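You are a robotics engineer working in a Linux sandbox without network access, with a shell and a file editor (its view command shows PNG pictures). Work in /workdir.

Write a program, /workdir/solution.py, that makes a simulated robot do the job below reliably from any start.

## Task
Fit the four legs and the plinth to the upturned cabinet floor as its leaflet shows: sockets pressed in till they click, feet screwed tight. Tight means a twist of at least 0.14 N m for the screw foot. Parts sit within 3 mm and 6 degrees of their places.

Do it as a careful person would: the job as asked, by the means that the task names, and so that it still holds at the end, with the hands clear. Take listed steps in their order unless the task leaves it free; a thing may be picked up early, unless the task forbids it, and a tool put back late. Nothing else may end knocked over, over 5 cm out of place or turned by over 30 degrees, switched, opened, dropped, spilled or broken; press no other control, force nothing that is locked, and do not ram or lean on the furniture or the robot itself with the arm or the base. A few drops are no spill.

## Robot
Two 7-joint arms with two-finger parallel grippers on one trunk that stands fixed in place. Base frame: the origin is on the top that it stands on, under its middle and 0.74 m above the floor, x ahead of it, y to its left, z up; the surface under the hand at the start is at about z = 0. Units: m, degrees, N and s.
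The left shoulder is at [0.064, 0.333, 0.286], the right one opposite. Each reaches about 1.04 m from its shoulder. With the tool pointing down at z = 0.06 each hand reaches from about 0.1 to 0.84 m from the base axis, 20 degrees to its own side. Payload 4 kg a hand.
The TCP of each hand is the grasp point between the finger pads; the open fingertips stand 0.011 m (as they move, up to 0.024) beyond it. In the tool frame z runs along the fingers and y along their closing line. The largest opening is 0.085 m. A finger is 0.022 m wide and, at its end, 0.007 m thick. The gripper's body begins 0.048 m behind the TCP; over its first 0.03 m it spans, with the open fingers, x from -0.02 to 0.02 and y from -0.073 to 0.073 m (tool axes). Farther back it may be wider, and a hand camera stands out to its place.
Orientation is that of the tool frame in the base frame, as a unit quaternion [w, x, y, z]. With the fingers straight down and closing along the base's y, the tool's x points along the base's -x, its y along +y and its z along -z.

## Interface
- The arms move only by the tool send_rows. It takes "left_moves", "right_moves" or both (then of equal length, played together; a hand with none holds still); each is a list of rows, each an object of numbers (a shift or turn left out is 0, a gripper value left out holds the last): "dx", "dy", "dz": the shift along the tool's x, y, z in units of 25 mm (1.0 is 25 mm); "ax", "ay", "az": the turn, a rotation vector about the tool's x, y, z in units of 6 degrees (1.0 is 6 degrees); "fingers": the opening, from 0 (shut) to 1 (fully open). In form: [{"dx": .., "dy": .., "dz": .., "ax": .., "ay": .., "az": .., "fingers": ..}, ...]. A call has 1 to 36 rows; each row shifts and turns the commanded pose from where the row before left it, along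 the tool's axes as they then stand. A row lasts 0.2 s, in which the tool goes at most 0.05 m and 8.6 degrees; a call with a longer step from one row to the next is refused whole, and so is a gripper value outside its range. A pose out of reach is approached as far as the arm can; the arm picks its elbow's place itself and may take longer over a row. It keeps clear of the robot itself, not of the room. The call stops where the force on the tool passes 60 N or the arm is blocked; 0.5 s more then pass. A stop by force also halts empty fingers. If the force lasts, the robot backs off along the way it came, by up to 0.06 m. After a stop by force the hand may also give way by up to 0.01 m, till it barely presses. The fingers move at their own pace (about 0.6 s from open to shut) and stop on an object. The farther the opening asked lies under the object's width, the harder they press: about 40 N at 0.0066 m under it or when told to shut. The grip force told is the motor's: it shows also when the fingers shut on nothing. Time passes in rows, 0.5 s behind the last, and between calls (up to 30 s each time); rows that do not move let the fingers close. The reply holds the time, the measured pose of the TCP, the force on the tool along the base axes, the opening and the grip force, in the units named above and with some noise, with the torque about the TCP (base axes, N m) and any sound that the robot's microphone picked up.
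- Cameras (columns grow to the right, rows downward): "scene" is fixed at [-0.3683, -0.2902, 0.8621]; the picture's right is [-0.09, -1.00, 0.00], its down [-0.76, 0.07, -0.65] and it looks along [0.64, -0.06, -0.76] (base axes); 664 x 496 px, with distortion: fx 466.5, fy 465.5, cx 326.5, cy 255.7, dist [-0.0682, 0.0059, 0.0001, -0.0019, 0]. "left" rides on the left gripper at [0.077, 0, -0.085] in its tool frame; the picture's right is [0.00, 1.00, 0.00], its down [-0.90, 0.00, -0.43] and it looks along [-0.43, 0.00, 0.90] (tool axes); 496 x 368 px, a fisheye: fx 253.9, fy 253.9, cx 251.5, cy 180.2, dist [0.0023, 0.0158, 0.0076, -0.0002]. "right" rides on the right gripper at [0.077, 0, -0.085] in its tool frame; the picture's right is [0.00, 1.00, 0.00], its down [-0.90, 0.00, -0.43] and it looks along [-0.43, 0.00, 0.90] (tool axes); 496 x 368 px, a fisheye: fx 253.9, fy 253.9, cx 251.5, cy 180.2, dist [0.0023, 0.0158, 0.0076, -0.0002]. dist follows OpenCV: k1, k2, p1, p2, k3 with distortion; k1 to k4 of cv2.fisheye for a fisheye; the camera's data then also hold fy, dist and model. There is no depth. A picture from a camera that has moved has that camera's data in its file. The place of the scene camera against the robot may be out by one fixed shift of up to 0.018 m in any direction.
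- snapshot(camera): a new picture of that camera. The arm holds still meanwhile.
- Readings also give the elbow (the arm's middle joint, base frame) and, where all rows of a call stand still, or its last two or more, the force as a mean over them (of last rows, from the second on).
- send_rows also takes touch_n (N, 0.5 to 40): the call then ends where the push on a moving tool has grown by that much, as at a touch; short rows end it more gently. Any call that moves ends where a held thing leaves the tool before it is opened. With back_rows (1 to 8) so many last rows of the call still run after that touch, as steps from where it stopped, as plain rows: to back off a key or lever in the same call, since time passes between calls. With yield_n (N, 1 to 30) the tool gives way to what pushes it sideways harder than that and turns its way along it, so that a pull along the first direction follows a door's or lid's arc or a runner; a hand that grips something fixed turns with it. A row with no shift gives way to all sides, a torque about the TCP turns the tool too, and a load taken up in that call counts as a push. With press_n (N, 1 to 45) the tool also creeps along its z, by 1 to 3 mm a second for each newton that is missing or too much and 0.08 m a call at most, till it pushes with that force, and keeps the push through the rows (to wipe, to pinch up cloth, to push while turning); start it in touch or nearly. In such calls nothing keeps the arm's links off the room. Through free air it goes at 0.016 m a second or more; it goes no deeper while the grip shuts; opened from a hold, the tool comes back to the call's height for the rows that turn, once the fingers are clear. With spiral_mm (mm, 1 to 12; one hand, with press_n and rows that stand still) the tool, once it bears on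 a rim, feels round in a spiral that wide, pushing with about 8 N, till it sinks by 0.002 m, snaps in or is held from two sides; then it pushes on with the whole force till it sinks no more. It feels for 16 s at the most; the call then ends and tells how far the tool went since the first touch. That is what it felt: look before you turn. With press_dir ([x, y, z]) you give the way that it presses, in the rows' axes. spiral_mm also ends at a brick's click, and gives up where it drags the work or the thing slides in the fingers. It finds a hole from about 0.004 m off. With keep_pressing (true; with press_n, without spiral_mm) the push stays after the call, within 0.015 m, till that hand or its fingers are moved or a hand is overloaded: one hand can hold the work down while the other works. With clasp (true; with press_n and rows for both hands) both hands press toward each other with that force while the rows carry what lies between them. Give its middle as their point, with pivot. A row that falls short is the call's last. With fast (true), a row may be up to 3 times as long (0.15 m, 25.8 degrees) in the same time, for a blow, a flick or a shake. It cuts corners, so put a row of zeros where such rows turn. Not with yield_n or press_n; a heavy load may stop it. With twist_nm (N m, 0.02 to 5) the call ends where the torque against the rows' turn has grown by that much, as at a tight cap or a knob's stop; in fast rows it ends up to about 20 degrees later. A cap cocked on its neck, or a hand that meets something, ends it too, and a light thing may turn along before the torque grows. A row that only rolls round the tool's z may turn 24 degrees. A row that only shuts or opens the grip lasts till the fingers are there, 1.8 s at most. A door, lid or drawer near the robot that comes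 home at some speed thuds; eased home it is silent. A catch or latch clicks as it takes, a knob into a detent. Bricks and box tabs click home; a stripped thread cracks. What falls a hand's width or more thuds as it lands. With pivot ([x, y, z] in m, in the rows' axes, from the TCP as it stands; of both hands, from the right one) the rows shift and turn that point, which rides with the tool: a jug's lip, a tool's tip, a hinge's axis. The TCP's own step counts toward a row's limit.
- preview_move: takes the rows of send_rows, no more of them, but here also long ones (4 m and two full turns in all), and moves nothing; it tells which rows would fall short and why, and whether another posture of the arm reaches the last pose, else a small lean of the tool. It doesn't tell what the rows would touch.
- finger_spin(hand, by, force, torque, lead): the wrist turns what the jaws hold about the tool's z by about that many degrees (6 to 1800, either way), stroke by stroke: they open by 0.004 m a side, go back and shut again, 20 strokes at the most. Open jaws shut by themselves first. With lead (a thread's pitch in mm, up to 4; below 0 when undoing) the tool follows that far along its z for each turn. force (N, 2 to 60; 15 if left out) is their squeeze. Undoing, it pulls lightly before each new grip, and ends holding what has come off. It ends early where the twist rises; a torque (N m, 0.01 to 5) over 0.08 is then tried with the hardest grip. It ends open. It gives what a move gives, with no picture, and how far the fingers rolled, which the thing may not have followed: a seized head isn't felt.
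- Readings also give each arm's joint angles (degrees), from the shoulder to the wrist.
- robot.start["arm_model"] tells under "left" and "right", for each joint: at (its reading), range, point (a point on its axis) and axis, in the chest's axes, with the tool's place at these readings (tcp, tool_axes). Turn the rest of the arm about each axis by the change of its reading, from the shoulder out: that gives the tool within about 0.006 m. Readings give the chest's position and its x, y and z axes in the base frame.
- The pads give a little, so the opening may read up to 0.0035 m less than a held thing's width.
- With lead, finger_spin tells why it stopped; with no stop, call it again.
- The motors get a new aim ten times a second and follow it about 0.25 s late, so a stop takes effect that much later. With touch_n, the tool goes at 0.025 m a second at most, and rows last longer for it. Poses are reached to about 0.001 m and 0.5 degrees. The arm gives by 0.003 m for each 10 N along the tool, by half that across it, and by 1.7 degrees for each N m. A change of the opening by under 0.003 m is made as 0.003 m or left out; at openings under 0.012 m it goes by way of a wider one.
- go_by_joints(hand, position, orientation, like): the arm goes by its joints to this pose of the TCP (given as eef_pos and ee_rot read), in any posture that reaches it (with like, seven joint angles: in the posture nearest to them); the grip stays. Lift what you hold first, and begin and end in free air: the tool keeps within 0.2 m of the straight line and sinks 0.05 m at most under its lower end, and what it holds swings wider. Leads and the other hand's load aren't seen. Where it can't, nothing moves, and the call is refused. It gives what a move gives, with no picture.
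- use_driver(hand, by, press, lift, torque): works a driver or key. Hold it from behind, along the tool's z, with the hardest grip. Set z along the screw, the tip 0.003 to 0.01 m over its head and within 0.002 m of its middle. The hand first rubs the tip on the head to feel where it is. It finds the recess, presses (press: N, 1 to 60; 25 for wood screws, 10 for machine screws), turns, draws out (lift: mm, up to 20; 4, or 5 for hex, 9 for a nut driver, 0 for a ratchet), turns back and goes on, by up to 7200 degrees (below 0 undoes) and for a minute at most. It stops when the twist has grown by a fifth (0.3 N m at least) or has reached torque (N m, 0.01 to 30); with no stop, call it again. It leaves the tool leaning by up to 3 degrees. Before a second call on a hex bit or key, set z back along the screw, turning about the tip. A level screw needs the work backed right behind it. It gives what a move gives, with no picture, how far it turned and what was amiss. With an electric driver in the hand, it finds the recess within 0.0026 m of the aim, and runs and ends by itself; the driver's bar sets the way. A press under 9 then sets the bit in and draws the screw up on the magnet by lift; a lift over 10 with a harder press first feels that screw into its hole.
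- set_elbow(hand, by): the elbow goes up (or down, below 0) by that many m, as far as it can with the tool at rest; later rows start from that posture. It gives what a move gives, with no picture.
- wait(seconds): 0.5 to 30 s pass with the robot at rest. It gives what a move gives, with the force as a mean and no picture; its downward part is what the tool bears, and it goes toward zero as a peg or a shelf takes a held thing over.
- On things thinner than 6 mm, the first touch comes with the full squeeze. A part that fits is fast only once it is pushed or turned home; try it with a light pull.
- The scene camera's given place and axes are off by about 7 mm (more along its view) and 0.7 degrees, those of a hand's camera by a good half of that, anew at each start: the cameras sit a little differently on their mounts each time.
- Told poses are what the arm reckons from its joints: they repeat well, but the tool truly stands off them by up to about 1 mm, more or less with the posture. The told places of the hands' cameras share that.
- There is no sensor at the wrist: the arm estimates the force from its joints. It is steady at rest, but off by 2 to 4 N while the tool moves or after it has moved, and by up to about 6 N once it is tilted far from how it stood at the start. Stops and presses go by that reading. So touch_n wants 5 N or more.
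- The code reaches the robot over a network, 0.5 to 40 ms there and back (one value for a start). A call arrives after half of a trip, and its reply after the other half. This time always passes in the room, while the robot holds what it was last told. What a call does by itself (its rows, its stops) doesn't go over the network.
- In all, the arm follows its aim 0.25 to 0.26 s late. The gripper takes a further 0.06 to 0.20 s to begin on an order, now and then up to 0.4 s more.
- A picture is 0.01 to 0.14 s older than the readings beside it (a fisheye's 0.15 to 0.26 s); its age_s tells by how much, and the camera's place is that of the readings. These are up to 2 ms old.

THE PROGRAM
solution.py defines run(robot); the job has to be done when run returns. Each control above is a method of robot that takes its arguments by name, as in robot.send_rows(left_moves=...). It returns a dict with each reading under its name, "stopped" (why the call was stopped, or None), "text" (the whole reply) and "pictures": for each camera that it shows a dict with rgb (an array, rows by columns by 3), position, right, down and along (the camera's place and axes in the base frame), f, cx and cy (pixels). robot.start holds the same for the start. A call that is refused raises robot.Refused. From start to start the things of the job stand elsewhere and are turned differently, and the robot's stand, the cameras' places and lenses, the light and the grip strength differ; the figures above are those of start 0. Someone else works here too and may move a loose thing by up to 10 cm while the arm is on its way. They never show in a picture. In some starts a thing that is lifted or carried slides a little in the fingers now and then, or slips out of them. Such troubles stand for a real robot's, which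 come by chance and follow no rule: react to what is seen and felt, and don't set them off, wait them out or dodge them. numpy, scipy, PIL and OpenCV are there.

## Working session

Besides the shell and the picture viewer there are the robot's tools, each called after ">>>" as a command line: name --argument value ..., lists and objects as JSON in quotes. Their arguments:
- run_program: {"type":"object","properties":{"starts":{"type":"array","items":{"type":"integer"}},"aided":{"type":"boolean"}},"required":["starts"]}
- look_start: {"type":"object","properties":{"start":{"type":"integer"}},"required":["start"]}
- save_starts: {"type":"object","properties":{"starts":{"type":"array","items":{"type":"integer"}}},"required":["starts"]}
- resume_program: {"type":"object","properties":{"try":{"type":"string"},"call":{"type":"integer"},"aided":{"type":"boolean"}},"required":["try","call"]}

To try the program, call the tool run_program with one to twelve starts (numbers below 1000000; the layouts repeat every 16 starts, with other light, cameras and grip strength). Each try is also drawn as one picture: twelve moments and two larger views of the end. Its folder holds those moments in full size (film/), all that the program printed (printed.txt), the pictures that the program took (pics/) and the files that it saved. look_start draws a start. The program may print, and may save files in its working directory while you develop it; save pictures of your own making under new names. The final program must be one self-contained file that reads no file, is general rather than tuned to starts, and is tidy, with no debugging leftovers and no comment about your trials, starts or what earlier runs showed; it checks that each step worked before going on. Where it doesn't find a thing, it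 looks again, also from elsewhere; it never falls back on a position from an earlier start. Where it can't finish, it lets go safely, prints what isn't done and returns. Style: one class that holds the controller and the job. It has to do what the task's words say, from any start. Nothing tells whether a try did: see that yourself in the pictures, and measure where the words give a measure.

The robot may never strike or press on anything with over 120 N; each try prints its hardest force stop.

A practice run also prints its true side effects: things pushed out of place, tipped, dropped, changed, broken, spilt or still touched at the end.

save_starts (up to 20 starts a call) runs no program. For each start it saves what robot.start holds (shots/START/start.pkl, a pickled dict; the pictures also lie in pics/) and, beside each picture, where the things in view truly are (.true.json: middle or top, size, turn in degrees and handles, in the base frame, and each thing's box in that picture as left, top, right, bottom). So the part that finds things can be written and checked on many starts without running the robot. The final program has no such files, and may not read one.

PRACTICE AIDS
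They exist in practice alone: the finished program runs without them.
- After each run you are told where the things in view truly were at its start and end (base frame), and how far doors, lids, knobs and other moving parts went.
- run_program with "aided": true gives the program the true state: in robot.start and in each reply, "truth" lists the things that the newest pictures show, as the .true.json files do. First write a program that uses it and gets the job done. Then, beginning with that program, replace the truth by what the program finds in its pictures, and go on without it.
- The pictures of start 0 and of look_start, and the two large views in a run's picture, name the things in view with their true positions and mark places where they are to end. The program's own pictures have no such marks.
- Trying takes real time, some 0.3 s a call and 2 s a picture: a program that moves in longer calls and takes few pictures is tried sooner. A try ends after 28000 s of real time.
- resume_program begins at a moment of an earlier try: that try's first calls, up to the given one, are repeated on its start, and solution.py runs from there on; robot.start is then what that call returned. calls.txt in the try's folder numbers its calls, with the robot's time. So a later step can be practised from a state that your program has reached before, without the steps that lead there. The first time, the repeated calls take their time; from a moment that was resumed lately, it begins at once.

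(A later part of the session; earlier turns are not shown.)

```bash
cd /workdir && cat src/10_vision.py src/15_parts.py
```

```text
# -------------------------------------------------------------------------------- pictures

VOXEL = 0.004
GOOD_FIT = 0.6


def camera_pose(picture):
    pose = shift(picture["position"])
    pose[:3, :3] = np.transpose([picture["right"], picture["down"], picture["along"]])
    return pose


def project(view, points):
    """Pixel coordinates of points; those behind the camera fall outside the picture."""
    x, y, z = np.moveaxis((points - view.pose[:3, 3]) @ view.pose[:3, :3], -1, 0)
    lens, k = view.lens, view.lens["dist"]
    off_axis = np.hypot(x, y) + 1e-9
    if lens["model"] == "fisheye":
        radius = np.minimum(np.arctan2(off_axis, z), 1.5)
        radius = radius * np.polyval([k[3], k[2], k[1], k[0], 1], radius ** 2)
    else:
        radius = np.minimum(off_axis / np.maximum(z, 1e-6), 1.5)
        radius = radius * np.polyval([k[4], k[1], k[0], 1], radius ** 2)
    return np.stack([lens["cx"] + lens["f"] * radius * x / off_axis,
                     lens["cy"] + lens["fy"] * radius * y / off_axis], -1)


def sight_lines(view, pixels):
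    """Unit directions in the base frame through pixels (N, 2) of a hand camera."""
    lens, k = view.lens, view.lens["dist"]
    flat = (pixels - [lens["cx"], lens["cy"]]) / [lens["f"], lens["fy"]]
    off_axis = norm(flat)
    for _ in range(8):
        off_axis = norm(flat) / np.polyval([k[3], k[2], k[1], k[0], 1], off_axis ** 2)
    return np.c_[unit(flat) * np.sin(off_axis)[:, None], np.cos(off_axis)] @ view.pose[:3, :3].T


def sample(image, pixels):
    """An image's values at pixel coordinates, 0 outside it."""
    flat = pixels.reshape(-1, 2).astype(np.float32)
    grid = np.resize(flat, (len(flat) // 1024 + 1, 1024, 2))
    values = cv2.remap(image, grid, None, cv2.INTER_LINEAR).reshape(-1, *image.shape[2:])
    return values[:len(flat)].reshape(pixels.shape[:-1] + image.shape[2:])


def paint(mask, view, pose, prisms, value=1):
    """Fill the outline of a body into a mask."""
    for prism in prisms:
        low, high = rims(prism)
        cuts = np.linspace(0, 1, int((prism.z1 - prism.z0) / 0.06) + 2)
        for a, b in zip(cuts, cuts[1:]):
            pixels = project(view, carry(pose, np.r_[low + (high - low) * a,
                                                     low + (high - low) * b]))
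            if (norm(pixels - [view.lens["cx"], view.lens["cy"]]) < 1.35 * view.lens["f"]).any():
                hull = cv2.convexHull(np.round(pixels * 16).astype(np.int32))
                cv2.fillConvexPoly(mask, hull, value, shift=4)
    return mask


def unhidden(view, centres, radii):
    """Where a hand camera's picture is not covered by the spheres or by the lens rim."""
    mask = np.zeros(view.rgb.shape[:2], np.uint8)
    cv2.circle(mask, (int(view.lens["cx"]), int(view.lens["cy"])), int(1.05 * view.lens["f"]), 1,
               -1)
    arc = np.linspace(0, 2 * np.pi, 12, endpoint=False)[:, None]
    for centre, radius in zip(centres, radii):
        line = centre - view.pose[:3, 3]
        if norm(line) > 1.5 * radius and angle(line, view.pose[:3, 2]) < 80:
            across = unit(np.cross(line, view.pose[:3, 0]))
            ring = across * np.cos(arc) + np.cross(unit(line), across) * np.sin(arc)
            pixels = project(view, centre + ring * (1.04 * radius + 0.0005))
            cv2.fillConvexPoly(mask, cv2.convexHull(np.round(pixels).astype(np.int32)), 0)
    return mask


def find_kit(views, cell=0.01):
    """The kit's rough pose, from its green mat with the white panel on it, and the match."""
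    xs, ys = np.arange(-0.3, 1.2, cell), np.arange(-1.1, 1.1, cell)
    ground = np.stack(np.meshgrid(xs, ys, [0.015]), -1)[:, :, 0]
    total, count = np.zeros(ground.shape[:2] + (2,)), np.zeros(ground.shape[:2])
    for view in views:
        pixels = project(view, ground)
        seen = sample(view.free, pixels) > 0
        rgb = sample(cv2.GaussianBlur(view.rgb, (0, 0), 1.5), pixels) + 10
        green = rgb @ [-1, 2, -1] / rgb.sum(-1)
        white = rgb.min(-1) / np.median(rgb.min(-1)[seen])
        total[seen] += np.c_[np.clip((green[seen] - np.median(green[seen])) / 0.06, -0.3, 1),
                             np.clip((white[seen] - 1) / 0.5, -0.3, 1)]
        count += seen
    evidence = (total / np.maximum(count, 1)[..., None]).astype(np.float32)
    window = np.stack(np.meshgrid(*[np.arange(-56, 57) * cell] * 2, [0.0]), -1)[:, :, 0]
    best = (0.0, None)
    for heading in range(0, 360, 2):
        x, y, _ = np.moveaxis(window @ turn(Z, heading)[:3, :3], -1, 0)
        panel = (abs(x) < 0.18) & (abs(y) < 0.11)
        mat = (abs(x) < 0.45) & (abs(y - 0.045) < 0.165) & ~panel
        around = (abs(x) < 0.5) & (abs(y - 0.045) < 0.215) & ~mat
        kernels = mat / mat.sum() - around / around.sum(), (panel / panel.sum() - mat / mat.sum())
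        score = sum(cv2.filter2D(evidence[..., i], -1, kernel, borderType=cv2.BORDER_CONSTANT)
                    for i, kernel in enumerate(kernels))
        row, column = np.unravel_index(score.argmax(), score.shape)
        if score.max() > best[0]:
            best = score.max(), shift([xs[column], ys[row], 0]) @ turn(Z, heading)
    return best[1], best[0]


def find_holes(view):
    """Pixel centres of the small dark spots on a white ground."""
    blue = view.rgb[..., 2]
    ground = cv2.medianBlur(blue.astype(np.uint8), 31).astype(np.float32) + 1
    shade = cv2.GaussianBlur(blue, (0, 0), 0.7) / ground
    labels, _ = ndimage.label(shade < 0.75)
    found = []
    for number, box in enumerate(ndimage.find_objects(labels), 1):
        wide = tuple(slice(s.start - 4, s.stop + 4) for s in box)
        sizes = [s.stop - s.start for s in box]
        if (not 3 <= min(sizes) <= max(sizes) <= 24 or min(s.start for s in wide) < 0
                or wide[0].stop > blue.shape[0] or wide[1].stop > blue.shape[1]):
            continue
        spot = ndimage.binary_dilation(labels[wide] == number, iterations=2)
        around = view.rgb[wide][~spot].mean(0)
        if (view.free[wide].all() and shade[wide][~spot].min() > 0.8 and shade[wide].min() < 0.62
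                and around.min() > 0.8 * around.max() and around.min() > 110):
            weight = np.clip((0.9 - shade[wide]) / 0.35, 0, 1) * spot
            row, column = ndimage.center_of_mass(weight)
            found.append((wide[1].start + column, wide[0].start + row))
    return np.reshape(found, (-1, 2))


def at_height(view, pixels, height):
    lines = sight_lines(view, pixels)
    return view.pose[:3, 3] + lines * ((height - view.pose[2, 3]) / lines[:, 2:])


def match_holes(view, panel, tolerance):
    """The numbers and the pixels of the panel's holes that a picture shows."""
    pixels = find_holes(view)
    if not len(pixels):
        return np.zeros(0, int), pixels
    gaps = norm(carry(panel, HOLES)[:, None] - at_height(view, pixels, panel[2, 3] + PANEL_TOP))
    numbers = np.flatnonzero(gaps.min(1) < tolerance)
    return numbers, pixels[gaps.argmin(1)[numbers]]


def find_panel(view, rough):
    """The panel's pose from its holes, either way round near a rough pose; None if unsure."""
    spots = at_height(view, find_holes(view), PANEL_TOP)
    best = (6, None)
    for (a, b), (i, j) in itertools.product(itertools.permutations(spots, 2),
                                            itertools.combinations(range(8), 2)):
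        span, known = b - a, HOLES[j] - HOLES[i]
        if norm(known) < 0.2 or abs(norm(span) - norm(known)) > 0.015:
            continue
        pose = turn(Z, np.degrees(np.arctan2(span[1], span[0]) - np.arctan2(known[1], known[0])))
        pose[:3, 3] = (a + b) / 2 - pose[:3, :3] @ (HOLES[i] + HOLES[j]) / 2
        gaps = norm(carry(pose, HOLES)[:, None] - spots).min(1)
        score = (gaps < 0.009).sum() + 1 / (1 + 1000 * gaps.mean())
        if score > best[0] and norm(pose[:3, 3] - rough[:3, 3]) < 0.07:
            best = score, pose
    return best[1]


def right_way_round(views, panel):
    """The holes lie nearer to the panel's back edge than to its front, which tells the two apart."""
    ways = panel, panel @ shift(Y * (LEGS[0, 1] + LEGS[2, 1])) @ turn(Z, 180)
    strip = np.array([[x, y, PANEL_TOP] for x in np.linspace(-0.1, 0.1, 9) for y in (-0.1, -0.092)])

    def whiteness(way):
        pixels = [project(view, carry(way, strip)) for view in views]
        return np.median(np.concatenate([sample(view.rgb[..., 2], where)[sample(view.free, where) > 0]
                                         for view, where in zip(views, pixels)]))

    return max(ways, key=whiteness)


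def seen_from(view, mount):
    """The same picture with another place of the camera on the hand."""
    return SimpleNamespace(**{**vars(view), "pose": view.tool @ mount})


def calibrate(views, mount, panel):
    """The camera's place on the hand and the panel's pose that best explain the holes seen."""
    def apply(step):
        return mount @ nudge(step), panel @ nudge(np.r_[step[6:9], 0, 0, step[9]])

    def misses(step):
        new_mount, new_panel = apply(step)
        return np.concatenate(
            [(project(seen_from(view, new_mount), carry(new_panel, HOLES[numbers])) - pixels).ravel()
             for view, (numbers, pixels) in zip(views, matches)]
            + [step[:6] / [0.02, 0.02, 0.02, 0.04, 0.04, 0.04], [step[8] / 0.001]])

    step = np.zeros(10)
    for tolerance in (0.017, 0.008, 0.003):
        matches = [match_holes(seen_from(view, apply(step)[0]), apply(step)[1], tolerance)
                   for view in views]
        step = least_squares(misses, step, x_scale=0.001, loss="cauchy").x
    count = sum(len(numbers) for numbers, _ in matches)
    return (*apply(step), count, np.sqrt(np.mean(misses(step) ** 2)))




def colour_balance(views, kit):
    """The camera's gains for red, green and blue, from how it shows the mat."""
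    spots = carry(kit, np.array([[x, y, MAT_TOP] for x in np.arange(-0.43, 0.44, 0.02)
                                 for y in (0.05, 0.08, 0.11, 0.16, 0.19) if abs(x) > 0.2]))
    colours = []
    for view in views:
        pixels = project(view, spots)
        colours.append(sample(view.rgb, pixels)[sample(view.free, pixels) > 0] + 1)
    colours = np.vstack(colours)
    return np.median(colours / colours.mean(1, keepdims=True), 0) / MAT_COLOUR


def develop(view, balance):
    """Add a picture's tones, and how much each pixel looks like a dark or a grey part."""
    red, green, blue = np.moveaxis(view.rgb / np.float32(balance), -1, 0)
    light = (red + green + blue) / 3
    orange, greenish = (cv2.GaussianBlur(tint, (0, 0), 0.9)
                        for tint in (red - blue, green - (red + blue) / 2))
    tint = np.maximum(orange / 0.31, greenish / 0.085)
    ground = (tint > 0.7 * light + 10) & (view.free > 0)
    level = np.percentile(light[ground], 60) if ground.sum() > 2000 else 150.0
    light = cv2.GaussianBlur(light, (0, 0), 0.6) / level
    white = light + 1.5 * np.minimum(orange / level, 0)
    view.parts = np.clip(np.minimum(1.35 - 1.6 * tint / level, (1.15 - white) / 0.3),
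                         0, 1).astype(np.float32)
    view.brown = np.clip(np.minimum((orange / (light * level + 10) - 0.37) / 0.12, (1.1 - light) / 0.2),
                         0, 1).astype(np.float32)
    view.tones = np.dstack([light, orange / level * 0.5, greenish / level * 1.5]).astype(np.float32)
    return view


def likeness(view, kind, pixels):
    """How much the picture looks like a part of that kind at the pixels (0 to 1)."""
    like = sample(view.parts, pixels)
    return np.maximum(like, sample(view.brown, pixels)) if kind == "plinth" else like


def crossings(origin, points, pose, prisms, shrink):
    """Where sight lines first enter the prisms, as a share of the way to the points."""
    start = (origin - pose[:3, 3]) @ pose[:3, :3]
    ways = (points - origin) @ pose[:3, :3]
    first = np.full(len(points), np.inf)
    for prism in prisms:
        normals, offsets = faces(prism)
        rates = ways @ normals.T + 1e-12
        shares = (offsets - shrink - normals @ start) / rates
        enter = np.where(rates < 0, shares, -np.inf).max(1)
        leave = np.where(rates > 0, shares, np.inf).min(1)
        first = np.where((enter < leave) & (leave > 0), np.minimum(first, enter), first)
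    return first


def in_the_way(view, kind, pose, bodies):
    """Those prisms of the bodies that may hide some of a part at the pose."""
    lines = carry(pose, filling(kind, 0.02)) - view.pose[:3, 3]
    ways = view.pose[:3, 3] + lines * np.linspace(0.3, 1.0, 12)[:, None, None]
    return [(place, (prism,)) for place, prisms in bodies
            if distance_to([(place, prisms)], ways, 0.03).min() < 0.025 for prism in prisms
            if distance_to([(place, (prism,))], ways, 0.03).min() < 0.025]


def visible_edges(view, kind, pose, bodies):
    """Edge points that a view shows: their places, directions, sides and if they are outline."""
    points, directions, first, second = edges(kind)
    eye = carry(inverse(pose), view.pose[None, :3, 3])[0]
    facing = [((eye - points) * normal).sum(1) > 0 for normal in (first, second)]
    contour = facing[0] != facing[1]
    crease = facing[0] & facing[1] & ((first * second).sum(1) < 0.85)
    opening = facing[0] & ((first * second).sum(1) > 0.9999)
    index = np.flatnonzero(contour | crease | opening)
    hit = crossings(eye, points[index], np.eye(4), SOLIDS[kind], 0.0002)
    clear = hit > 1
    world = carry(pose, points[index])
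    for place, prisms in bodies:
        clear &= crossings(view.pose[:3, 3], world, place, prisms, -0.0003) > 0.995
    outline = (contour[index] & np.isinf(hit))[clear]
    index = index[clear]
    return points[index], directions[index], (first + second)[index], outline


def seek_edges(view, kind, pose, bodies, reach):
    """Search the picture across each edge point, up to reach pixels to either side."""
    points, directions, sides, outline = visible_edges(view, kind, pose, bodies)
    pixels, ahead, beside = project(view, carry(pose, np.stack(
        [points, points + 0.0005 * directions, points + 0.0005 * sides])))
    along = ahead - pixels
    across = unit(along[:, ::-1] * [1, -1])
    across *= np.sign(((beside - pixels) * across).sum(1) + 1e-9)[:, None]
    steps = np.arange(-reach - 1.5, reach + 1.6, 0.5)
    lines = pixels[:, None] + across[:, None] * steps[:, None]
    tones = sum(sample(view.tones, lines + unit(along)[:, None] * aside) for aside in (-1, 0, 1)) / 3
    rise = tones[:, 3:] - tones[:, :-3]
    strength = norm(rise) / (0.25 + tones[..., :1].mean(1) / 3)
    inward = rise[..., 0] + 2 * (rise[..., 1] + rise[..., 2]) < 0
    strength[outline[:, None] & inward & (kind != "plinth")] *= 0.2
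    steps = steps[:-3] + 0.75
    before, here, after = strength[:, :-2], strength[:, 1:-1], strength[:, 2:]
    merit = np.sqrt(here) * np.exp(-(steps[1:-1] / reach) ** 2) * ((here >= before) & (here > after))
    rows, best = np.arange(len(points)), merit.argmax(1)
    before, here, after = before[rows, best], here[rows, best], after[rows, best]
    offset = steps[best + 1] + np.clip(0.25 * (after - before) / (2 * here - before - after + 1e-9),
                                       -0.5, 0.5)
    usable = sample(view.free, lines[:, [0, len(steps) // 2, -1]]).all(1) & (norm(along) > 0.1)
    weight = np.clip((here - 0.04) / 0.2, 0, 1) * (merit.max(1) > 0)
    weight *= np.where(outline, 1.0, 0.5) * np.minimum(norm(along) * 2, 1)
    inside, outside = likeness(view, kind, pixels + across * np.array([-2.0, 2.5])[:, None, None])
    return SimpleNamespace(**{name: values[usable] for name, values in dict(
        points=points, across=across, found=pixels + across * offset[:, None], offset=offset,
        weight=weight, outline=outline, contrast=inside - 0.5 * outside,
        sharp=here > 0.07).items()})


def agreement(match):
    """How well each edge point meets an edge, once a small shift of the whole view is taken out."""
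    weighted = match.across * match.weight[:, None]
    slip = np.linalg.solve(weighted.T @ match.across + 4 * np.eye(2), weighted.T @ match.offset)
    return match.sharp * np.exp(-(match.offset - match.across @ slip) ** 2)


def fit_shape(kind, pose, views, bodies=(), slack=(0.01,) * 3 + (10,) * 3, reaches=(6, 4, 2.5, 2)):
    """Refine a part's pose on its edges in the views, and tell how well it then fits (0 to 1).

    slack says how far the given pose may be off, along and about the part's own axes.
    """
    middle = shift(np.mean(bounds(SOLIDS[kind]), 0))
    given, stiffness = pose @ middle, 1 / np.r_[slack[:3], np.radians(slack[3:])]
    hiders = [in_the_way(view, kind, pose, bodies) for view in views]
    trials = middle @ np.stack([nudge(step) for step in np.eye(7, 6) * 1e-4]) @ inverse(middle)
    for reach in (*reaches, None):
        matches = [seek_edges(view, kind, pose, near, reach or 2)
                   for view, near in zip(views, hiders)]
        for _ in range(3 if reach else 0):
            drift = inverse(given) @ pose @ middle
            rates = [np.diag(stiffness)]
            misses = [np.r_[drift[:3, 3], Rotation.from_matrix(drift[:3, :3]).as_rotvec()] * stiffness]
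            for view, match in zip(views, matches):
                gaps = ((project(view, carry(pose @ trials, match.points)) - match.found)
                        * match.across).sum(-1)
                trust = np.sqrt(match.weight) / (1 + (gaps[6] / (0.4 * reach)) ** 2)
                rates.append((gaps[:6] - gaps[6]).T / 1e-4 * trust[:, None])
                misses.append(gaps[6] * trust)
            step = np.linalg.lstsq(np.vstack(rates), -np.concatenate(misses), rcond=None)[0]
            pose = pose @ middle @ nudge(step) @ inverse(middle)
    if sum(match.outline.sum() for match in matches) < 12:
        return pose, 0.0
    agreed = np.concatenate([agreement(match) for match in matches])
    outline, contrast = (np.concatenate([getattr(match, name) for match in matches])
                         for name in ("outline", "contrast"))
    return pose, (np.average(agreed, weights=np.where(outline, 1, 0.4))
                  * np.clip(contrast, 0, 1)[outline].mean() ** 0.3)


def sweep(kind, pose, changes, views, bodies):
    """Of many poses near a given one, that whose outline best divides part from ground."""
    poses, merit = pose @ changes, np.zeros(len(changes))
    for view in views:
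        points, directions, sides, outline = visible_edges(
            view, kind, pose, in_the_way(view, kind, pose, bodies))
        across = unit(np.cross(directions, points - carry(inverse(pose), view.pose[None, :3, 3])))
        across *= np.sign((across * sides).sum(1))[:, None]
        picked = np.flatnonzero(outline)[::outline.sum() // 70 + 1]
        for side in (-1, 1):
            pixels = project(view, carry(poses, (points + side * 0.0025 * across)[picked]))
            merit -= side * ((likeness(view, kind, pixels) - 0.5) * sample(view.free, pixels)).sum(1)
    return poses[merit.argmax()]


def carve(views, points, known, layer="parts"):
    """Which points look like a part from every side, leaving aside the known bodies."""
    yes, no = np.zeros((2, len(points)))
    for view in views:
        hidden = np.zeros_like(view.free)
        for pose, prisms in known:
            paint(hidden, view, pose, prisms)
        hidden = cv2.dilate(hidden, np.ones((3, 3), np.uint8))
        verdict = np.where(getattr(view, layer) > 0.5, 1 - hidden, 2).astype(np.uint8) * view.free
        index = np.flatnonzero((no < 3) & (norm(points - view.pose[:3, 3]) < 0.5))
        column, row = np.round(project(view, points[index])).astype(int).T
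        inside = (column >= 0) & (column < verdict.shape[1]) & (row >= 0) & (row < verdict.shape[0])
        votes = verdict[row[inside], column[inside]]
        yes[index[inside]] += votes == 1
        no[index[inside]] += votes == 2
    return (yes >= 2) & (no < 3) & (no <= 0.25 * yes)


@lru_cache(None)
def attitudes(kind):
    """Orientations about its middle that cover all the ways in which a part can lie."""
    poses = [turn(Z, heading) @ turn(Y, tilt) for tilt in range(0, 181, 15) for heading in
             np.linspace(0, 360, int(20 * np.sin(np.radians(tilt))) + 1, endpoint=False)]
    spins = np.arange(0, 180, 22.5) if kind == "socket" else [0]
    return combine(poses, turn(Z, spins), shift(-np.mean(bounds(SOLIDS[kind]), 0)))


def guesses(kind, solid, origin, count):
    """Poses in which a part fills much of a voxel solid, the best and distinct ones first."""
    depth = ndimage.distance_transform_edt(solid) - ndimage.distance_transform_edt(~solid)
    field = ndimage.gaussian_filter(np.clip(depth, -3, 1), 0.8)
    slopes = np.stack(np.gradient(ndimage.gaussian_filter(np.clip(depth, -6, 2), 1.0)), -1)
    cells = np.argwhere(solid)
    thickness = ndimage.gaussian_filter(solid.astype(float), 3)
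    seed = np.unravel_index(thickness.argmax(), solid.shape)
    places = np.tile(cells[norm(cells - seed) < 9].mean(0), (len(attitudes(kind)), 1))
    clouds = carry(attitudes(kind), filling(kind, 0.008)) / VOXEL
    for _ in range(8):
        index = tuple(np.moveaxis(np.clip(np.round(clouds + places[:, None]).astype(int), 0,
                                          np.array(solid.shape) - 1), -1, 0))
        places += 3 * slopes[index].mean(1)
    poses = shift(origin + places * VOXEL) @ attitudes(kind)
    merit, upright = field[index].mean(1), poses[:, 2, 2] > 0.999
    standing = poses[(merit + 9 * upright).argmax()].copy()
    standing[2, 3] = min(standing[2, 3], MAT_TOP) if standing[2, 3] < 0.025 else standing[2, 3]
    chosen = list(standing @ turn(Z, [0, 45, 90, 135] if kind == "socket" else [0]))
    merit[angle(poses[:, :3, 2], Z) < 10] = -np.inf
    for _ in range(count):
        chosen.append(poses[merit.argmax()])
        similar = angle(poses[:, :3, 2], chosen[-1][:3, 2]) < 28
        if kind == "socket":
            similar &= abs(poses[:, :3, 0] @ chosen[-1][:3, 0]) > 0.85
        merit[similar] = -np.inf
    return chosen


def best_views(views, point, count):
    """Near and clear views of a point, from different sides."""
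    lines = np.array([view.pose[:3, 3] - point for view in views])
    patch = point + np.r_[np.eye(3), -np.eye(3)] * 0.025
    merit = np.array([sample(view.free, project(view, patch)).mean() ** 2 for view in views])
    merit = merit / norm(lines) ** 2 * (norm(lines) < 0.5)
    chosen = []
    while len(chosen) < count and merit.max() > 0:
        chosen.append(merit.argmax())
        merit *= np.clip(angle(lines, lines[chosen[-1]]) / 30, 0.3, 1)
        merit[chosen[-1]] = 0
    return [views[i] for i in chosen]


def fit_turned(kind, pose, views, bodies, **options):
    """Like fit_shape, but also trying the turns about its axis that are easily mixed up."""
    fits = [fit_shape(kind, pose, views, bodies, **options)]
    for spin in {"socket": (90,), "tube": (22.5, 45, 67.5)}.get(kind, ()):
        fits.append(fit_shape(kind, fits[0][0] @ turn(Z, spin), views, bodies,
                              **{**options, "reaches": (4, 2.5, 2)}))
    return max(fits, key=lambda fit: fit[1])


def find_parts(views, frame, low, high, known, fixtures, kinds, tries=4):
    """New parts (kind, pose, fit) in a box of the frame, and places where others may stand."""
    grid = np.stack(np.meshgrid(*map(np.arange, low, high, [VOXEL] * 3), indexing="ij"), -1)
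    points = carry(frame, grid.reshape(-1, 3))
    alive = np.flatnonzero(carve(views, points, known))
    alive = alive[distance_to(fixtures + known, points[alive]) > 0]
    found, suspects = [], []
    while True:
        solid = np.zeros(grid.shape[:3], bool)
        solid.flat[alive] = True
        labels, _ = ndimage.label(ndimage.binary_opening(solid, np.ones((3, 3, 2))))
        sizes = np.bincount(labels.ravel())[1:] * VOXEL ** 3
        if sizes.max(initial=0) < 1.2e-5:
            return found, suspects
        cells = np.argwhere(labels == sizes.argmax() + 1)
        first, last = np.maximum(cells.min(0) - 8, 0), cells.max(0) + 9
        piece = ndimage.binary_dilation((labels == sizes.argmax() + 1)[tuple(map(slice, first, last))],
                                        iterations=4, mask=solid[tuple(map(slice, first, last))])
        bodies = known + [(pose, SOLIDS[kind]) for kind, pose, _ in found]
        fits = []
        for kind in kinds:
            for guess in guesses(kind, np.pad(piece, 4), grid[tuple(first)] - 4 * VOXEL, tries):
                near = best_views(views, carry(frame @ guess, Z[None] * 0.025)[0], 4)
                if near:
                    fits.append((kind, near,
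                                 *fit_shape(kind, frame @ guess, near, fixtures + bodies)))
        fits.sort(key=lambda fit: -fit[3])
        ranks = [fit[0] for fit in fits]
        fits = [(kind, *fit_turned(kind, pose, near, fixtures + bodies))
                for i, (kind, near, pose, _) in enumerate(fits) if i < 2 or ranks.index(kind) == i]
        kind, pose, quality = max(fits, key=lambda fit: fit[2], default=(None, None, 0))
        before = len(alive)
        if quality > GOOD_FIT:
            body = (pose, SOLIDS[kind])
            alive = alive[distance_to([body], points[alive]) > 0.006]
        if len(alive) < before - 100:
            found.append((kind, pose, quality))
            alive = alive[carve(views, points[alive], bodies + [body])]
        else:
            alive = np.setdiff1d(alive, np.ravel_multi_index(cells.T, solid.shape))
            if cells[:, 2].min() < 6:
                suspects.append(carry(frame, grid[tuple(cells.T)]).mean(0) * [1, 1, 0] + 0.03 * Z)


def something_new(view, point, bodies):
    """Whether a picture shows, near a point, something like a part that no known body explains."""
    known = np.zeros_like(view.free)
    for pose, prisms in bodies:
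        paint(known, view, pose, prisms)
    odd = (view.parts > 0.8) & (view.free > cv2.dilate(known, np.ones((11, 11), np.uint8)))
    rows, columns = np.nonzero(ndimage.binary_opening(odd, np.ones((13, 13))))
    places = at_height(view, np.c_[columns, rows], 0.03)
    return (norm((places - point)[:, :2]) < 0.1).sum() > 300


def find_plinth(views, frame, low, high, known):
    """The plinth's pose from its brown board, and the fit; the pose is None if it isn't seen."""
    grid = np.stack(np.meshgrid(*map(np.arange, low, high, [0.006] * 3), indexing="ij"), -1)
    points = carry(frame, grid.reshape(-1, 3))
    labels, _ = ndimage.label(carve(views, points, known, "brown").reshape(grid.shape[:3]))
    fits = [(None, 0.0)]
    for number in np.argsort(np.bincount(labels.ravel())[1:])[::-1][:2] + 1:
        cloud = points[labels.ravel() == number]
        if len(cloud) < 200:
            continue
        along = unit(np.linalg.svd(cloud - cloud.mean(0), full_matrices=False)[2][0] * [1, 1, 0])
        line = turn(Z, np.degrees(np.arctan2(along[1], along[0])))
        middle = line[:3, :3] @ np.mean(np.percentile(cloud @ line[:3, :3], [2, 98], axis=0), 0)
        ends = middle + np.outer([-0.15, 0.15], along)
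        near = list({id(view): view for end in ends for view in best_views(views, end, 3)}.values())
        changes = combine(turn(Z, np.arange(-7, 7.1, 1)), shift(np.outer(np.arange(-6, 7), 0.008 * X)),
                          shift(np.outer(np.arange(-7, 8), 0.003 * Y)))
        for guess in combine(shift([[*middle[:2], z] for z in (MAT_TOP, PANEL_TOP)]) @ line,
                             turn(Z, [0, 180])):
            guess = sweep("plinth", guess, changes, near, known)
            fits.append(fit_shape("plinth", guess, near, known, (0.02, 0.01, 3e-4, 0.1, 0.1, 3)))
            if fits[-1][1] > GOOD_FIT:
                break
    return max(fits, key=lambda fit: fit[1])
```

```bash
cd /workdir && cat src/20_robot.py src/25_search.py
```

```text
# ------------------------------------------------------------------------------- the robot

FULLY_OPEN = 0.085
JOINT_SPEED = 20.0


class Setback(Exception):
    """A step did not work; it may be tried again."""


class LegFitter:
    """The controller and the job."""

    def __init__(self, robot):
        self.robot = robot
        self.readings = dict(robot.start)
        self.hand = "right"
        self.arms, self.mounts, self.balances = {}, {}, {}
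        for hand in ("left", "right"):
            model = robot.start["arm_model"][hand]
            tool = shift(model["tcp"])
            tool[:3, :3] = Rotation.from_matrix(np.transpose(model["tool_axes"])).as_matrix()
            low, high = np.transpose(model["range"])
            self.arms[hand] = SimpleNamespace(
                at=np.array(model["at"]), points=np.array(model["point"]), tool=tool,
                axes=unit(np.array(model["axis"])), chest=robot.start["chest position"],
                low=low + [6, 6, 6, 12, 8, 5, 8], high=high - [6, 6, 6, 1.5, 8, 5, 8])
            self.mounts[hand] = inverse(self.tool(hand)) @ camera_pose(robot.start["pictures"][hand])
        self.kit = self.panel = self.held = None
        self.things, self.unclear = [], []
        self.parked = {}
        self.random = np.random.default_rng(0)

    # ---- readings and commands

    @property
    def arm(self):
        return self.arms[self.hand]

    def tool(self, hand=None):
        w, x, y, z = self.readings[f"{hand or self.hand}_ee_rot"]
        pose = shift(self.readings[f"{hand or self.hand}_eef_pos"])
        pose[:3, :3] = Rotation.from_quat([x, y, z, w]).as_matrix()
        return pose

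    def joints(self, hand=None):
        return np.array(self.readings[f"{hand or self.hand}_joint angles"])

    def opening(self, hand=None):
        return min(self.readings[f"{hand or self.hand}_width"], FULLY_OPEN)

    def command(self, name, **arguments):
        try:
            reply = getattr(self.robot, name)(**arguments)
        except self.robot.Refused as refusal:
            raise Setback(f"{name} was refused: {refusal}") from refusal
        self.readings.update(reply)
        return reply

    def send(self, rows, **options):
        return self.command("send_rows", **{f"{self.hand}_moves": rows}, **options)

    def set_fingers(self, opening):
        return self.send([{"fingers": float(opening / FULLY_OPEN)}])

    def rows_to(self, goal, step=0.03, turn_step=5.0):
        """Rows that take the tool straight to a pose."""
        change = inverse(self.tool()) @ goal
        twist = Rotation.from_matrix(change[:3, :3]).as_rotvec(degrees=True)
        count = min(int(max(norm(change[:3, 3]) / step, norm(twist) / turn_step)) + 1, 33)
        moves = [np.r_[change[:3, 3] @ turn(twist, i / count)[:3, :3] / 0.025, twist / 6] / count
                 for i in range(count)]
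        return [dict(zip(("dx", "dy", "dz", "ax", "ay", "az"), move.tolist())) for move in moves]

    def move(self, goal, step=0.03, **options):
        """Go straight to a pose through free air."""
        reply = self.send(self.rows_to(goal, step), **options)
        if reply["stopped"]:
            raise Setback(f"a move was stopped: {reply['stopped']}")

    def creep(self, goal):
        """The same among the parts, where a touch ends the move."""
        self.move(goal, 0.005, touch_n=12.0)

    def make_view(self, picture, hand=None):
        view = SimpleNamespace(rgb=picture["rgb"].astype(np.float32), lens=picture, hand=hand,
                               pose=camera_pose(picture))
        view.free = np.ones(view.rgb.shape[:2], np.uint8)
        if hand:
            view.tool = self.tool(hand)
            view.pose = view.tool @ self.mounts[hand]
            _, centres, radii = arm_spheres(self.arms[hand], self.joints(hand)[None],
                                            self.opening(hand))
            ahead = (centres[0] - view.tool[:3, 3]) @ view.tool[:3, 2] > -0.09
            view.free = paint(unhidden(view, centres[0, ahead], radii[ahead]), view, np.eye(4),
                              TRUNK, 0)
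        return view

    def picture(self):
        """A picture of the working hand's camera, taken once the arm has come to rest."""
        self.command("wait", seconds=0.5)
        reply = self.command("snapshot", camera=self.hand)
        view = self.make_view(reply["pictures"][self.hand], self.hand)
        return develop(view, self.balances[self.hand]) if self.hand in self.balances else view

    # ---- planning moves

    def fixtures(self):
        bodies = [(np.eye(4), TRUNK)]
        if self.kit is not None:
            bodies += [(self.kit, (prism,)) for prism in KIT]
            bodies += [(self.kit @ shift(LEAFLET_FOOT) @ turn(X, LEAFLET_LEAN), LEAFLET)]
        return bodies

    def parts(self, without=()):
        return [(thing.pose, SOLIDS[thing.kind]) for thing in self.things
                if not any(thing is other for other in (self.held, *without))]

    def obstacles(self, ground=LOOSE_LAYER):
        """What the arm has to avoid; by default the whole layer in which loose parts may lie."""
        idle = "left" if self.hand == "right" else "right"
        joints = self.parked.get(idle, self.joints(idle))
        _, centres, radii = arm_spheres(self.arms[idle], joints[None], FULLY_OPEN)
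        other_arm = [Prism(x, y, r, r, z - r, z + r, r, 1.0)
                     for (x, y, z), r in zip(centres[0], radii) if r > 0.02]
        return [(np.eye(4), ground), (np.eye(4), other_arm), *self.fixtures(), *self.parts()]

    def clearance(self, joints, bodies):
        """The least gap between the bodies and the arm with what it holds, for each posture."""
        tools, centres, radii = arm_spheres(self.arm, joints, self.opening())
        gaps = (distance_to(bodies, centres, 0.11) - radii).min(1)
        if self.held:
            load = carry(tools @ self.held.grip.pose, filling(self.held.kind, 0.012))
            gaps = np.minimum(gaps, distance_to(bodies, load, 0.035).min(1))
        return np.minimum(gaps, 0.035)

    def effort(self, joints):
        """Roughly the seconds needed to reach the postures, plus a toll for awkward ones."""
        change = abs(joints - self.joints())
        return (change.max(-1) + 0.1 * change.sum(-1)) / JOINT_SPEED + self.awkwardness(joints)

    @staticmethod
    def awkwardness(joints):
        size = abs(joints)
        return (size[..., 2] / 40 + np.maximum(size[..., 4] - 60, 0) / 15
                + np.maximum(15 - size[..., 5], 0) / 5 + np.maximum(30 - size[..., 3], 0) / 8)

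    def reachable(self, paths, costs, margin=0.012):
        """Yield (index, first posture) for paths of tool poses that the arm can follow.

        The cheapest come first. A path begins in free air and goes on by straight moves.
        """
        wanted = np.flatnonzero(np.isfinite(costs))
        rough, index = arm_postures(self.arm, paths[wanted, 0])
        index = wanted[index]
        order = np.argsort(costs[index] + self.effort(rough))
        high, low = self.obstacles(), self.obstacles(TABLE)
        for batch in np.array_split(order, len(order) // 60 + 1) if len(order) else ():
            first, valid = arm_settle(self.arm, rough[batch], paths[index[batch], 0])
            valid &= self.clearance(first, high) > margin
            joints = first
            for goals in np.swapaxes(paths[index[batch]], 0, 1)[1:]:
                if valid.any():
                    joints, reached = arm_settle(self.arm, joints, goals, steps=5)
                    _, centres, radii = arm_spheres(self.arm, joints, self.opening())
                    gaps = distance_to(low, centres[:, radii > 0.02]) - radii[radii > 0.02]
                    valid &= reached & (gaps.min(1) > 0.002)
            yield from zip(index[batch][valid], first[valid])

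    def hop_is_clear(self, start, end, bodies):
        """Whether a straight move of the joints keeps clear and near the tool's straight way."""
        path = np.linspace(start, end, int(abs(end - start).max() / 1.5) + 4)
        places = arm_chain(self.arm, path)[0][:, :3, 3]
        if (norm(places - np.linspace(places[0], places[-1], len(path))).max() > 0.17
                or places[:, 2].min() < places[[0, -1], 2].min() - 0.04):
            return False
        gaps = self.clearance(path, bodies)
        from_start, from_end = abs(path - start).max(1), abs(path - end).max(1)
        wanted = np.minimum(gaps[0] + 0.0004 * from_start, gaps[-1] + 0.0004 * from_end) - 0.002
        return (gaps >= np.minimum(wanted, 0.018)).all()

    def raised(self, joints, rise):
        """A posture like the given one, with the tool higher and drawn in if need be."""
        tool = arm_chain(self.arm, joints[None])[0][0]
        inward = unit((self.arm.points[0] - tool[:3, 3]) * [1, 1, 0])
        goals = shift(rise * (Z + np.outer([0, 0.5, 1, -0.5], inward))) @ tool
        postures, valid = arm_settle(self.arm, np.tile(joints, (4, 1)), goals, steps=8)
        return postures[valid][0] if valid.any() else joints

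    def route(self, goal):
        """Postures that lead clear of everything to the goal, or None."""
        start, bodies = self.joints(), self.obstacles()
        middle = (start + goal) / 2

        def detours():
            yield []
            for rise in (0.0, 0.06, 0.12, 0.2):
                yield [self.raised(middle, rise)]
            for rise in (0.04, 0.09, 0.15):
                first, last = self.raised(start, rise), self.raised(goal, rise)
                yield from ([first], [last], [first, last])
                yield [first, self.raised((first + last) / 2, rise / 2), last]
            for _ in range(40):
                first, last = (self.raised(end, self.random.uniform(0.02, 0.12))
                               for end in (start, goal))
                between = self.raised((first + last) / 2, self.random.uniform(0, 0.15))
                between = between + self.random.normal(0, [15, 12, 20, 15, 15, 20, 30])
                yield [first, np.clip(between, self.arm.low, self.arm.high), last]

        for stops in detours():
            way = [start, *stops, goal]
            if all(self.hop_is_clear(a, b, bodies) for a, b in zip(way, way[1:])):
                return way[1:]
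        return None

    def follow(self, route):
        for posture in route:
            if abs(posture - self.joints()).max() < 0.8:
                continue
            goal = arm_chain(self.arm, posture[None])[0][0]
            x, y, z, w = Rotation.from_matrix(goal[:3, :3]).as_quat().tolist()
            reply = self.command("go_by_joints", hand=self.hand, position=goal[:3, 3].tolist(),
                                 orientation=[w, x, y, z], like=posture.tolist())
            if reply["stopped"]:
                raise Setback(f"a move was stopped: {reply['stopped']}")

    def go_to_one(self, options, tries=8):
        """Go to the first (label, posture) that can be reached and return its label."""
        for label, posture in itertools.islice(options, tries):
            route = self.route(posture)
            if route is not None:
                try:
                    self.follow(route)
                    return label
                except Setback as setback:
                    print(f"Taking another way, as {setback}")
        raise Setback("there is no clear way for the arm")

    def park(self):
        """Fold the working arm away to its own side."""
        side = 1 if self.hand == "left" else -1
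        places = [self.arm.points[0] * [1, 1, 0] + turn(Z, side * heading)[:3, 0] * 0.3 + Z * 0.32
                  for heading in (30, 50, 10)]
        goals = combine(shift(places), turn(Z, np.arange(0, 360, 15)), POINTING_DOWN)
        self.go_to_one(self.reachable(goals[:, None], np.repeat([0, 3, 3], 24)))
        self.parked[self.hand] = self.joints()

    def use(self, hand):
        if hand != self.hand:
            self.park()
            self.hand = hand

    def look_at(self, target, distance, unlike=(), like=None, without=()):
        """Take a picture of a point, from other sides than the given views or turned like a pose."""
        leans = np.r_[[np.eye(4)], turn(turn(Z, np.arange(0, 360, 45))[:, :3, 0], [[20], [40]])
                      .reshape(-1, 4, 4)]
        tools = combine(leans, turn(Z, np.arange(0, 360, 20)), POINTING_DOWN)
        aims = carry(self.mounts[self.hand], distance * unit(np.array(
            [[0, -0.15, 1], [-0.35, -0.2, 1], [0.35, -0.2, 1], [0, -0.4, 1]])))
        goals = shift(target) @ combine(tools, shift(-aims))
        lines = (goals @ self.mounts[self.hand])[:, :3, 3] - target
        costs = np.tile([0, 0.7, 0.7, 0.7], len(tools)) + angle(goals[:, :3, 2], -Z) / 25
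        costs += np.maximum(angle(lines, Z) - 35, 0) / 3
        for view in unlike:
            costs += np.maximum(42 - angle(lines, view.pose[:3, 3] - target), 0) / 2.5
        if like is not None:
            costs += turn_between(goals, like) / 2
        sight = target + lines[:, None] * np.linspace(0.2, 0.9, 10)[:, None]
        costs += np.maximum(0.025 - distance_to(self.fixtures() + self.parts(without), sight).min(1),
                            0) * 250
        self.go_to_one(self.reachable(goals[:, None], costs, margin=0.02))
        return self.picture()

    # ---- finding the work

    def locate_kit(self):
        views = [self.make_view(picture, name if name in self.arms else None)
                 for name, picture in self.robot.start["pictures"].items()]
        for self.hand in self.arms:
            self.move(shift(Z * max(0.33 - self.tool()[2, 3], 0)) @ self.tool())
        for _ in range(4):
            self.kit, match = find_kit(views)
            if match > 0.5:
                return
            self.move(shift(0.04 * Z) @ self.tool() @ turn(Z, 40))
            views.append(self.picture())
        raise Setback("the kit is not in sight")

    def calibrate_camera(self):
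        """Find the panel by its holes, and from them where the camera sits on the hand."""
        middle, views = self.kit[:3, 3] + PANEL_TOP * Z, []
        outward = middle - self.arm.points[0]
        facing = turn(Z, np.degrees(np.arctan2(outward[1], outward[0])))
        for heading, lean, distance in ((45, 0, 0.3), (90, 20, 0.27), (135, 0, 0.24),
                                        (180, -20, 0.27), (225, 0, 0.24), (270, 20, 0.27),
                                        (315, 0, 0.3), (225, -20, 0.33), (135, 20, 0.33)):
            like = facing @ turn(Z, heading) @ POINTING_DOWN @ turn(Y, lean)
            views.append(self.look_at(middle, distance, like=like))
            if self.panel is None:
                self.panel = find_panel(views[-1], self.kit)
            if self.panel is not None and len(views) >= 6:
                mount, panel, count, miss = calibrate(views, self.mounts[self.hand], self.panel)
                if count >= 28 and miss < 0.7:
                    views = [seen_from(view, mount) for view in views]
                    self.mounts[self.hand], self.panel = mount, right_way_round(views, panel)
                    agrees = self.panel[:3, 0] @ self.kit[:3, 0] > 0
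                    self.kit = self.panel @ turn(Z, 0 if agrees else 180)
                    self.balances[self.hand] = colour_balance(views, self.kit)
                    return [develop(view, self.balances[self.hand]) for view in views]
        raise Setback("the panel's holes are not in sight")


    def look_round(self, point, count=3, distance=0.3):
        """Pictures of a point from several sides, as many as can be had."""
        views = []
        for _ in range(count):
            try:
                views.append(self.look_at(point, distance, unlike=views))
            except Setback:
                break
        return views

    def loose(self, *kinds):
        return [thing for thing in self.things if thing.leg is None and thing is not self.held
                and thing.kind in (kinds or SOLIDS)]

    def missing(self):
        """The kinds of which not all parts are accounted for."""
        kinds = [thing.kind for thing in self.things]
        return [kind for kind in SOLIDS if kinds.count(kind) < (1 if kind == "plinth" else 4)]

    def add(self, kind, pose):
        if kind in self.missing():
            self.things.append(SimpleNamespace(kind=kind, pose=pose, leg=None, home=False,
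                                               failures=[]))

    def take_stock(self, views, middle, half, tries=4):
        """Bring the list of loose parts up to date within a box; return places worth a look."""
        middle = carry(inverse(self.kit), middle[None])[0]
        low, high = np.r_[middle[:2] - half, 0.002], np.r_[middle[:2] + half, 0.115]
        high[1] = min(high[1], LEAFLET_FOOT[1] + 0.02)
        for thing in self.loose():
            centre = middle_of(thing.kind, thing.pose)
            near = best_views(views, centre, 4)
            if near and (abs(carry(inverse(self.kit), centre[None])[0] - middle)[:2] < half).all():
                pose, quality = fit_shape(thing.kind, thing.pose, near,
                                          self.fixtures() + self.parts([thing]))
                if quality > GOOD_FIT - 0.05:
                    thing.pose = pose
                else:
                    self.forget(thing)
        if "plinth" in self.missing():
            margin = np.array([0.2, 0.2, 0])
            pose, quality = find_plinth(views, self.kit, low - margin + 0.01 * Z,
                                        high + margin * [1, 0, 0], self.fixtures() + self.parts())
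            if quality > GOOD_FIT - 0.1:
                self.add("plinth", pose)
        kinds = [kind for kind in self.missing() if kind != "plinth"]
        if not kinds:
            return []
        found, suspects = find_parts(views, self.kit, low, high, self.parts(), self.fixtures(),
                                     kinds, tries)
        for kind, pose, _ in sorted(found, key=lambda part: -part[2]):
            self.add(kind, pose)
        return suspects

    def forget(self, thing):
        self.things = [other for other in self.things if other is not thing]

    def search_near(self, point):
        """Look round a place where something has changed."""
        self.open_hand()
        point = point * [1, 1, 0] + 0.03 * Z
        views = self.look_round(point, 4, 0.27)
        for suspect in self.take_stock(views, point, np.array([0.16, 0.16]), 14)[:2]:
            if self.missing():
                self.take_stock(views + self.look_round(suspect, 3, 0.2), suspect,
                                np.array([0.07, 0.07]), 14)

    def survey(self, views=(), wide=False):
        """Look over the mat and the table round it till all parts are found."""
        self.open_hand()
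        spots = [(0.18, -0.15), (0.42, -0.1), (-0.15, -0.2), (-0.36, 0.05), (-0.4, -0.17)]
        if wide:
            spots += [(-0.55, 0.1), (0.0, 0.1), (0.35, 0.12), (0.55, 0.0), (0.4, -0.32)]
        views = list(views)
        for spot in carry(self.kit, np.c_[spots, np.full(len(spots), 0.03)]):
            views += self.look_round(spot)
        middle = carry(self.kit, np.array([[0, -0.08, 0]]))[0]
        suspects = self.take_stock(views, middle, np.array([0.66, 0.32]) + 0.1 * wide)
        for suspect in sorted(suspects, key=lambda place: norm(place - middle))[:8]:
            if self.missing():
                self.take_stock(self.look_round(suspect, 4, 0.22), suspect, np.array([0.09, 0.09]),
                                14)
```

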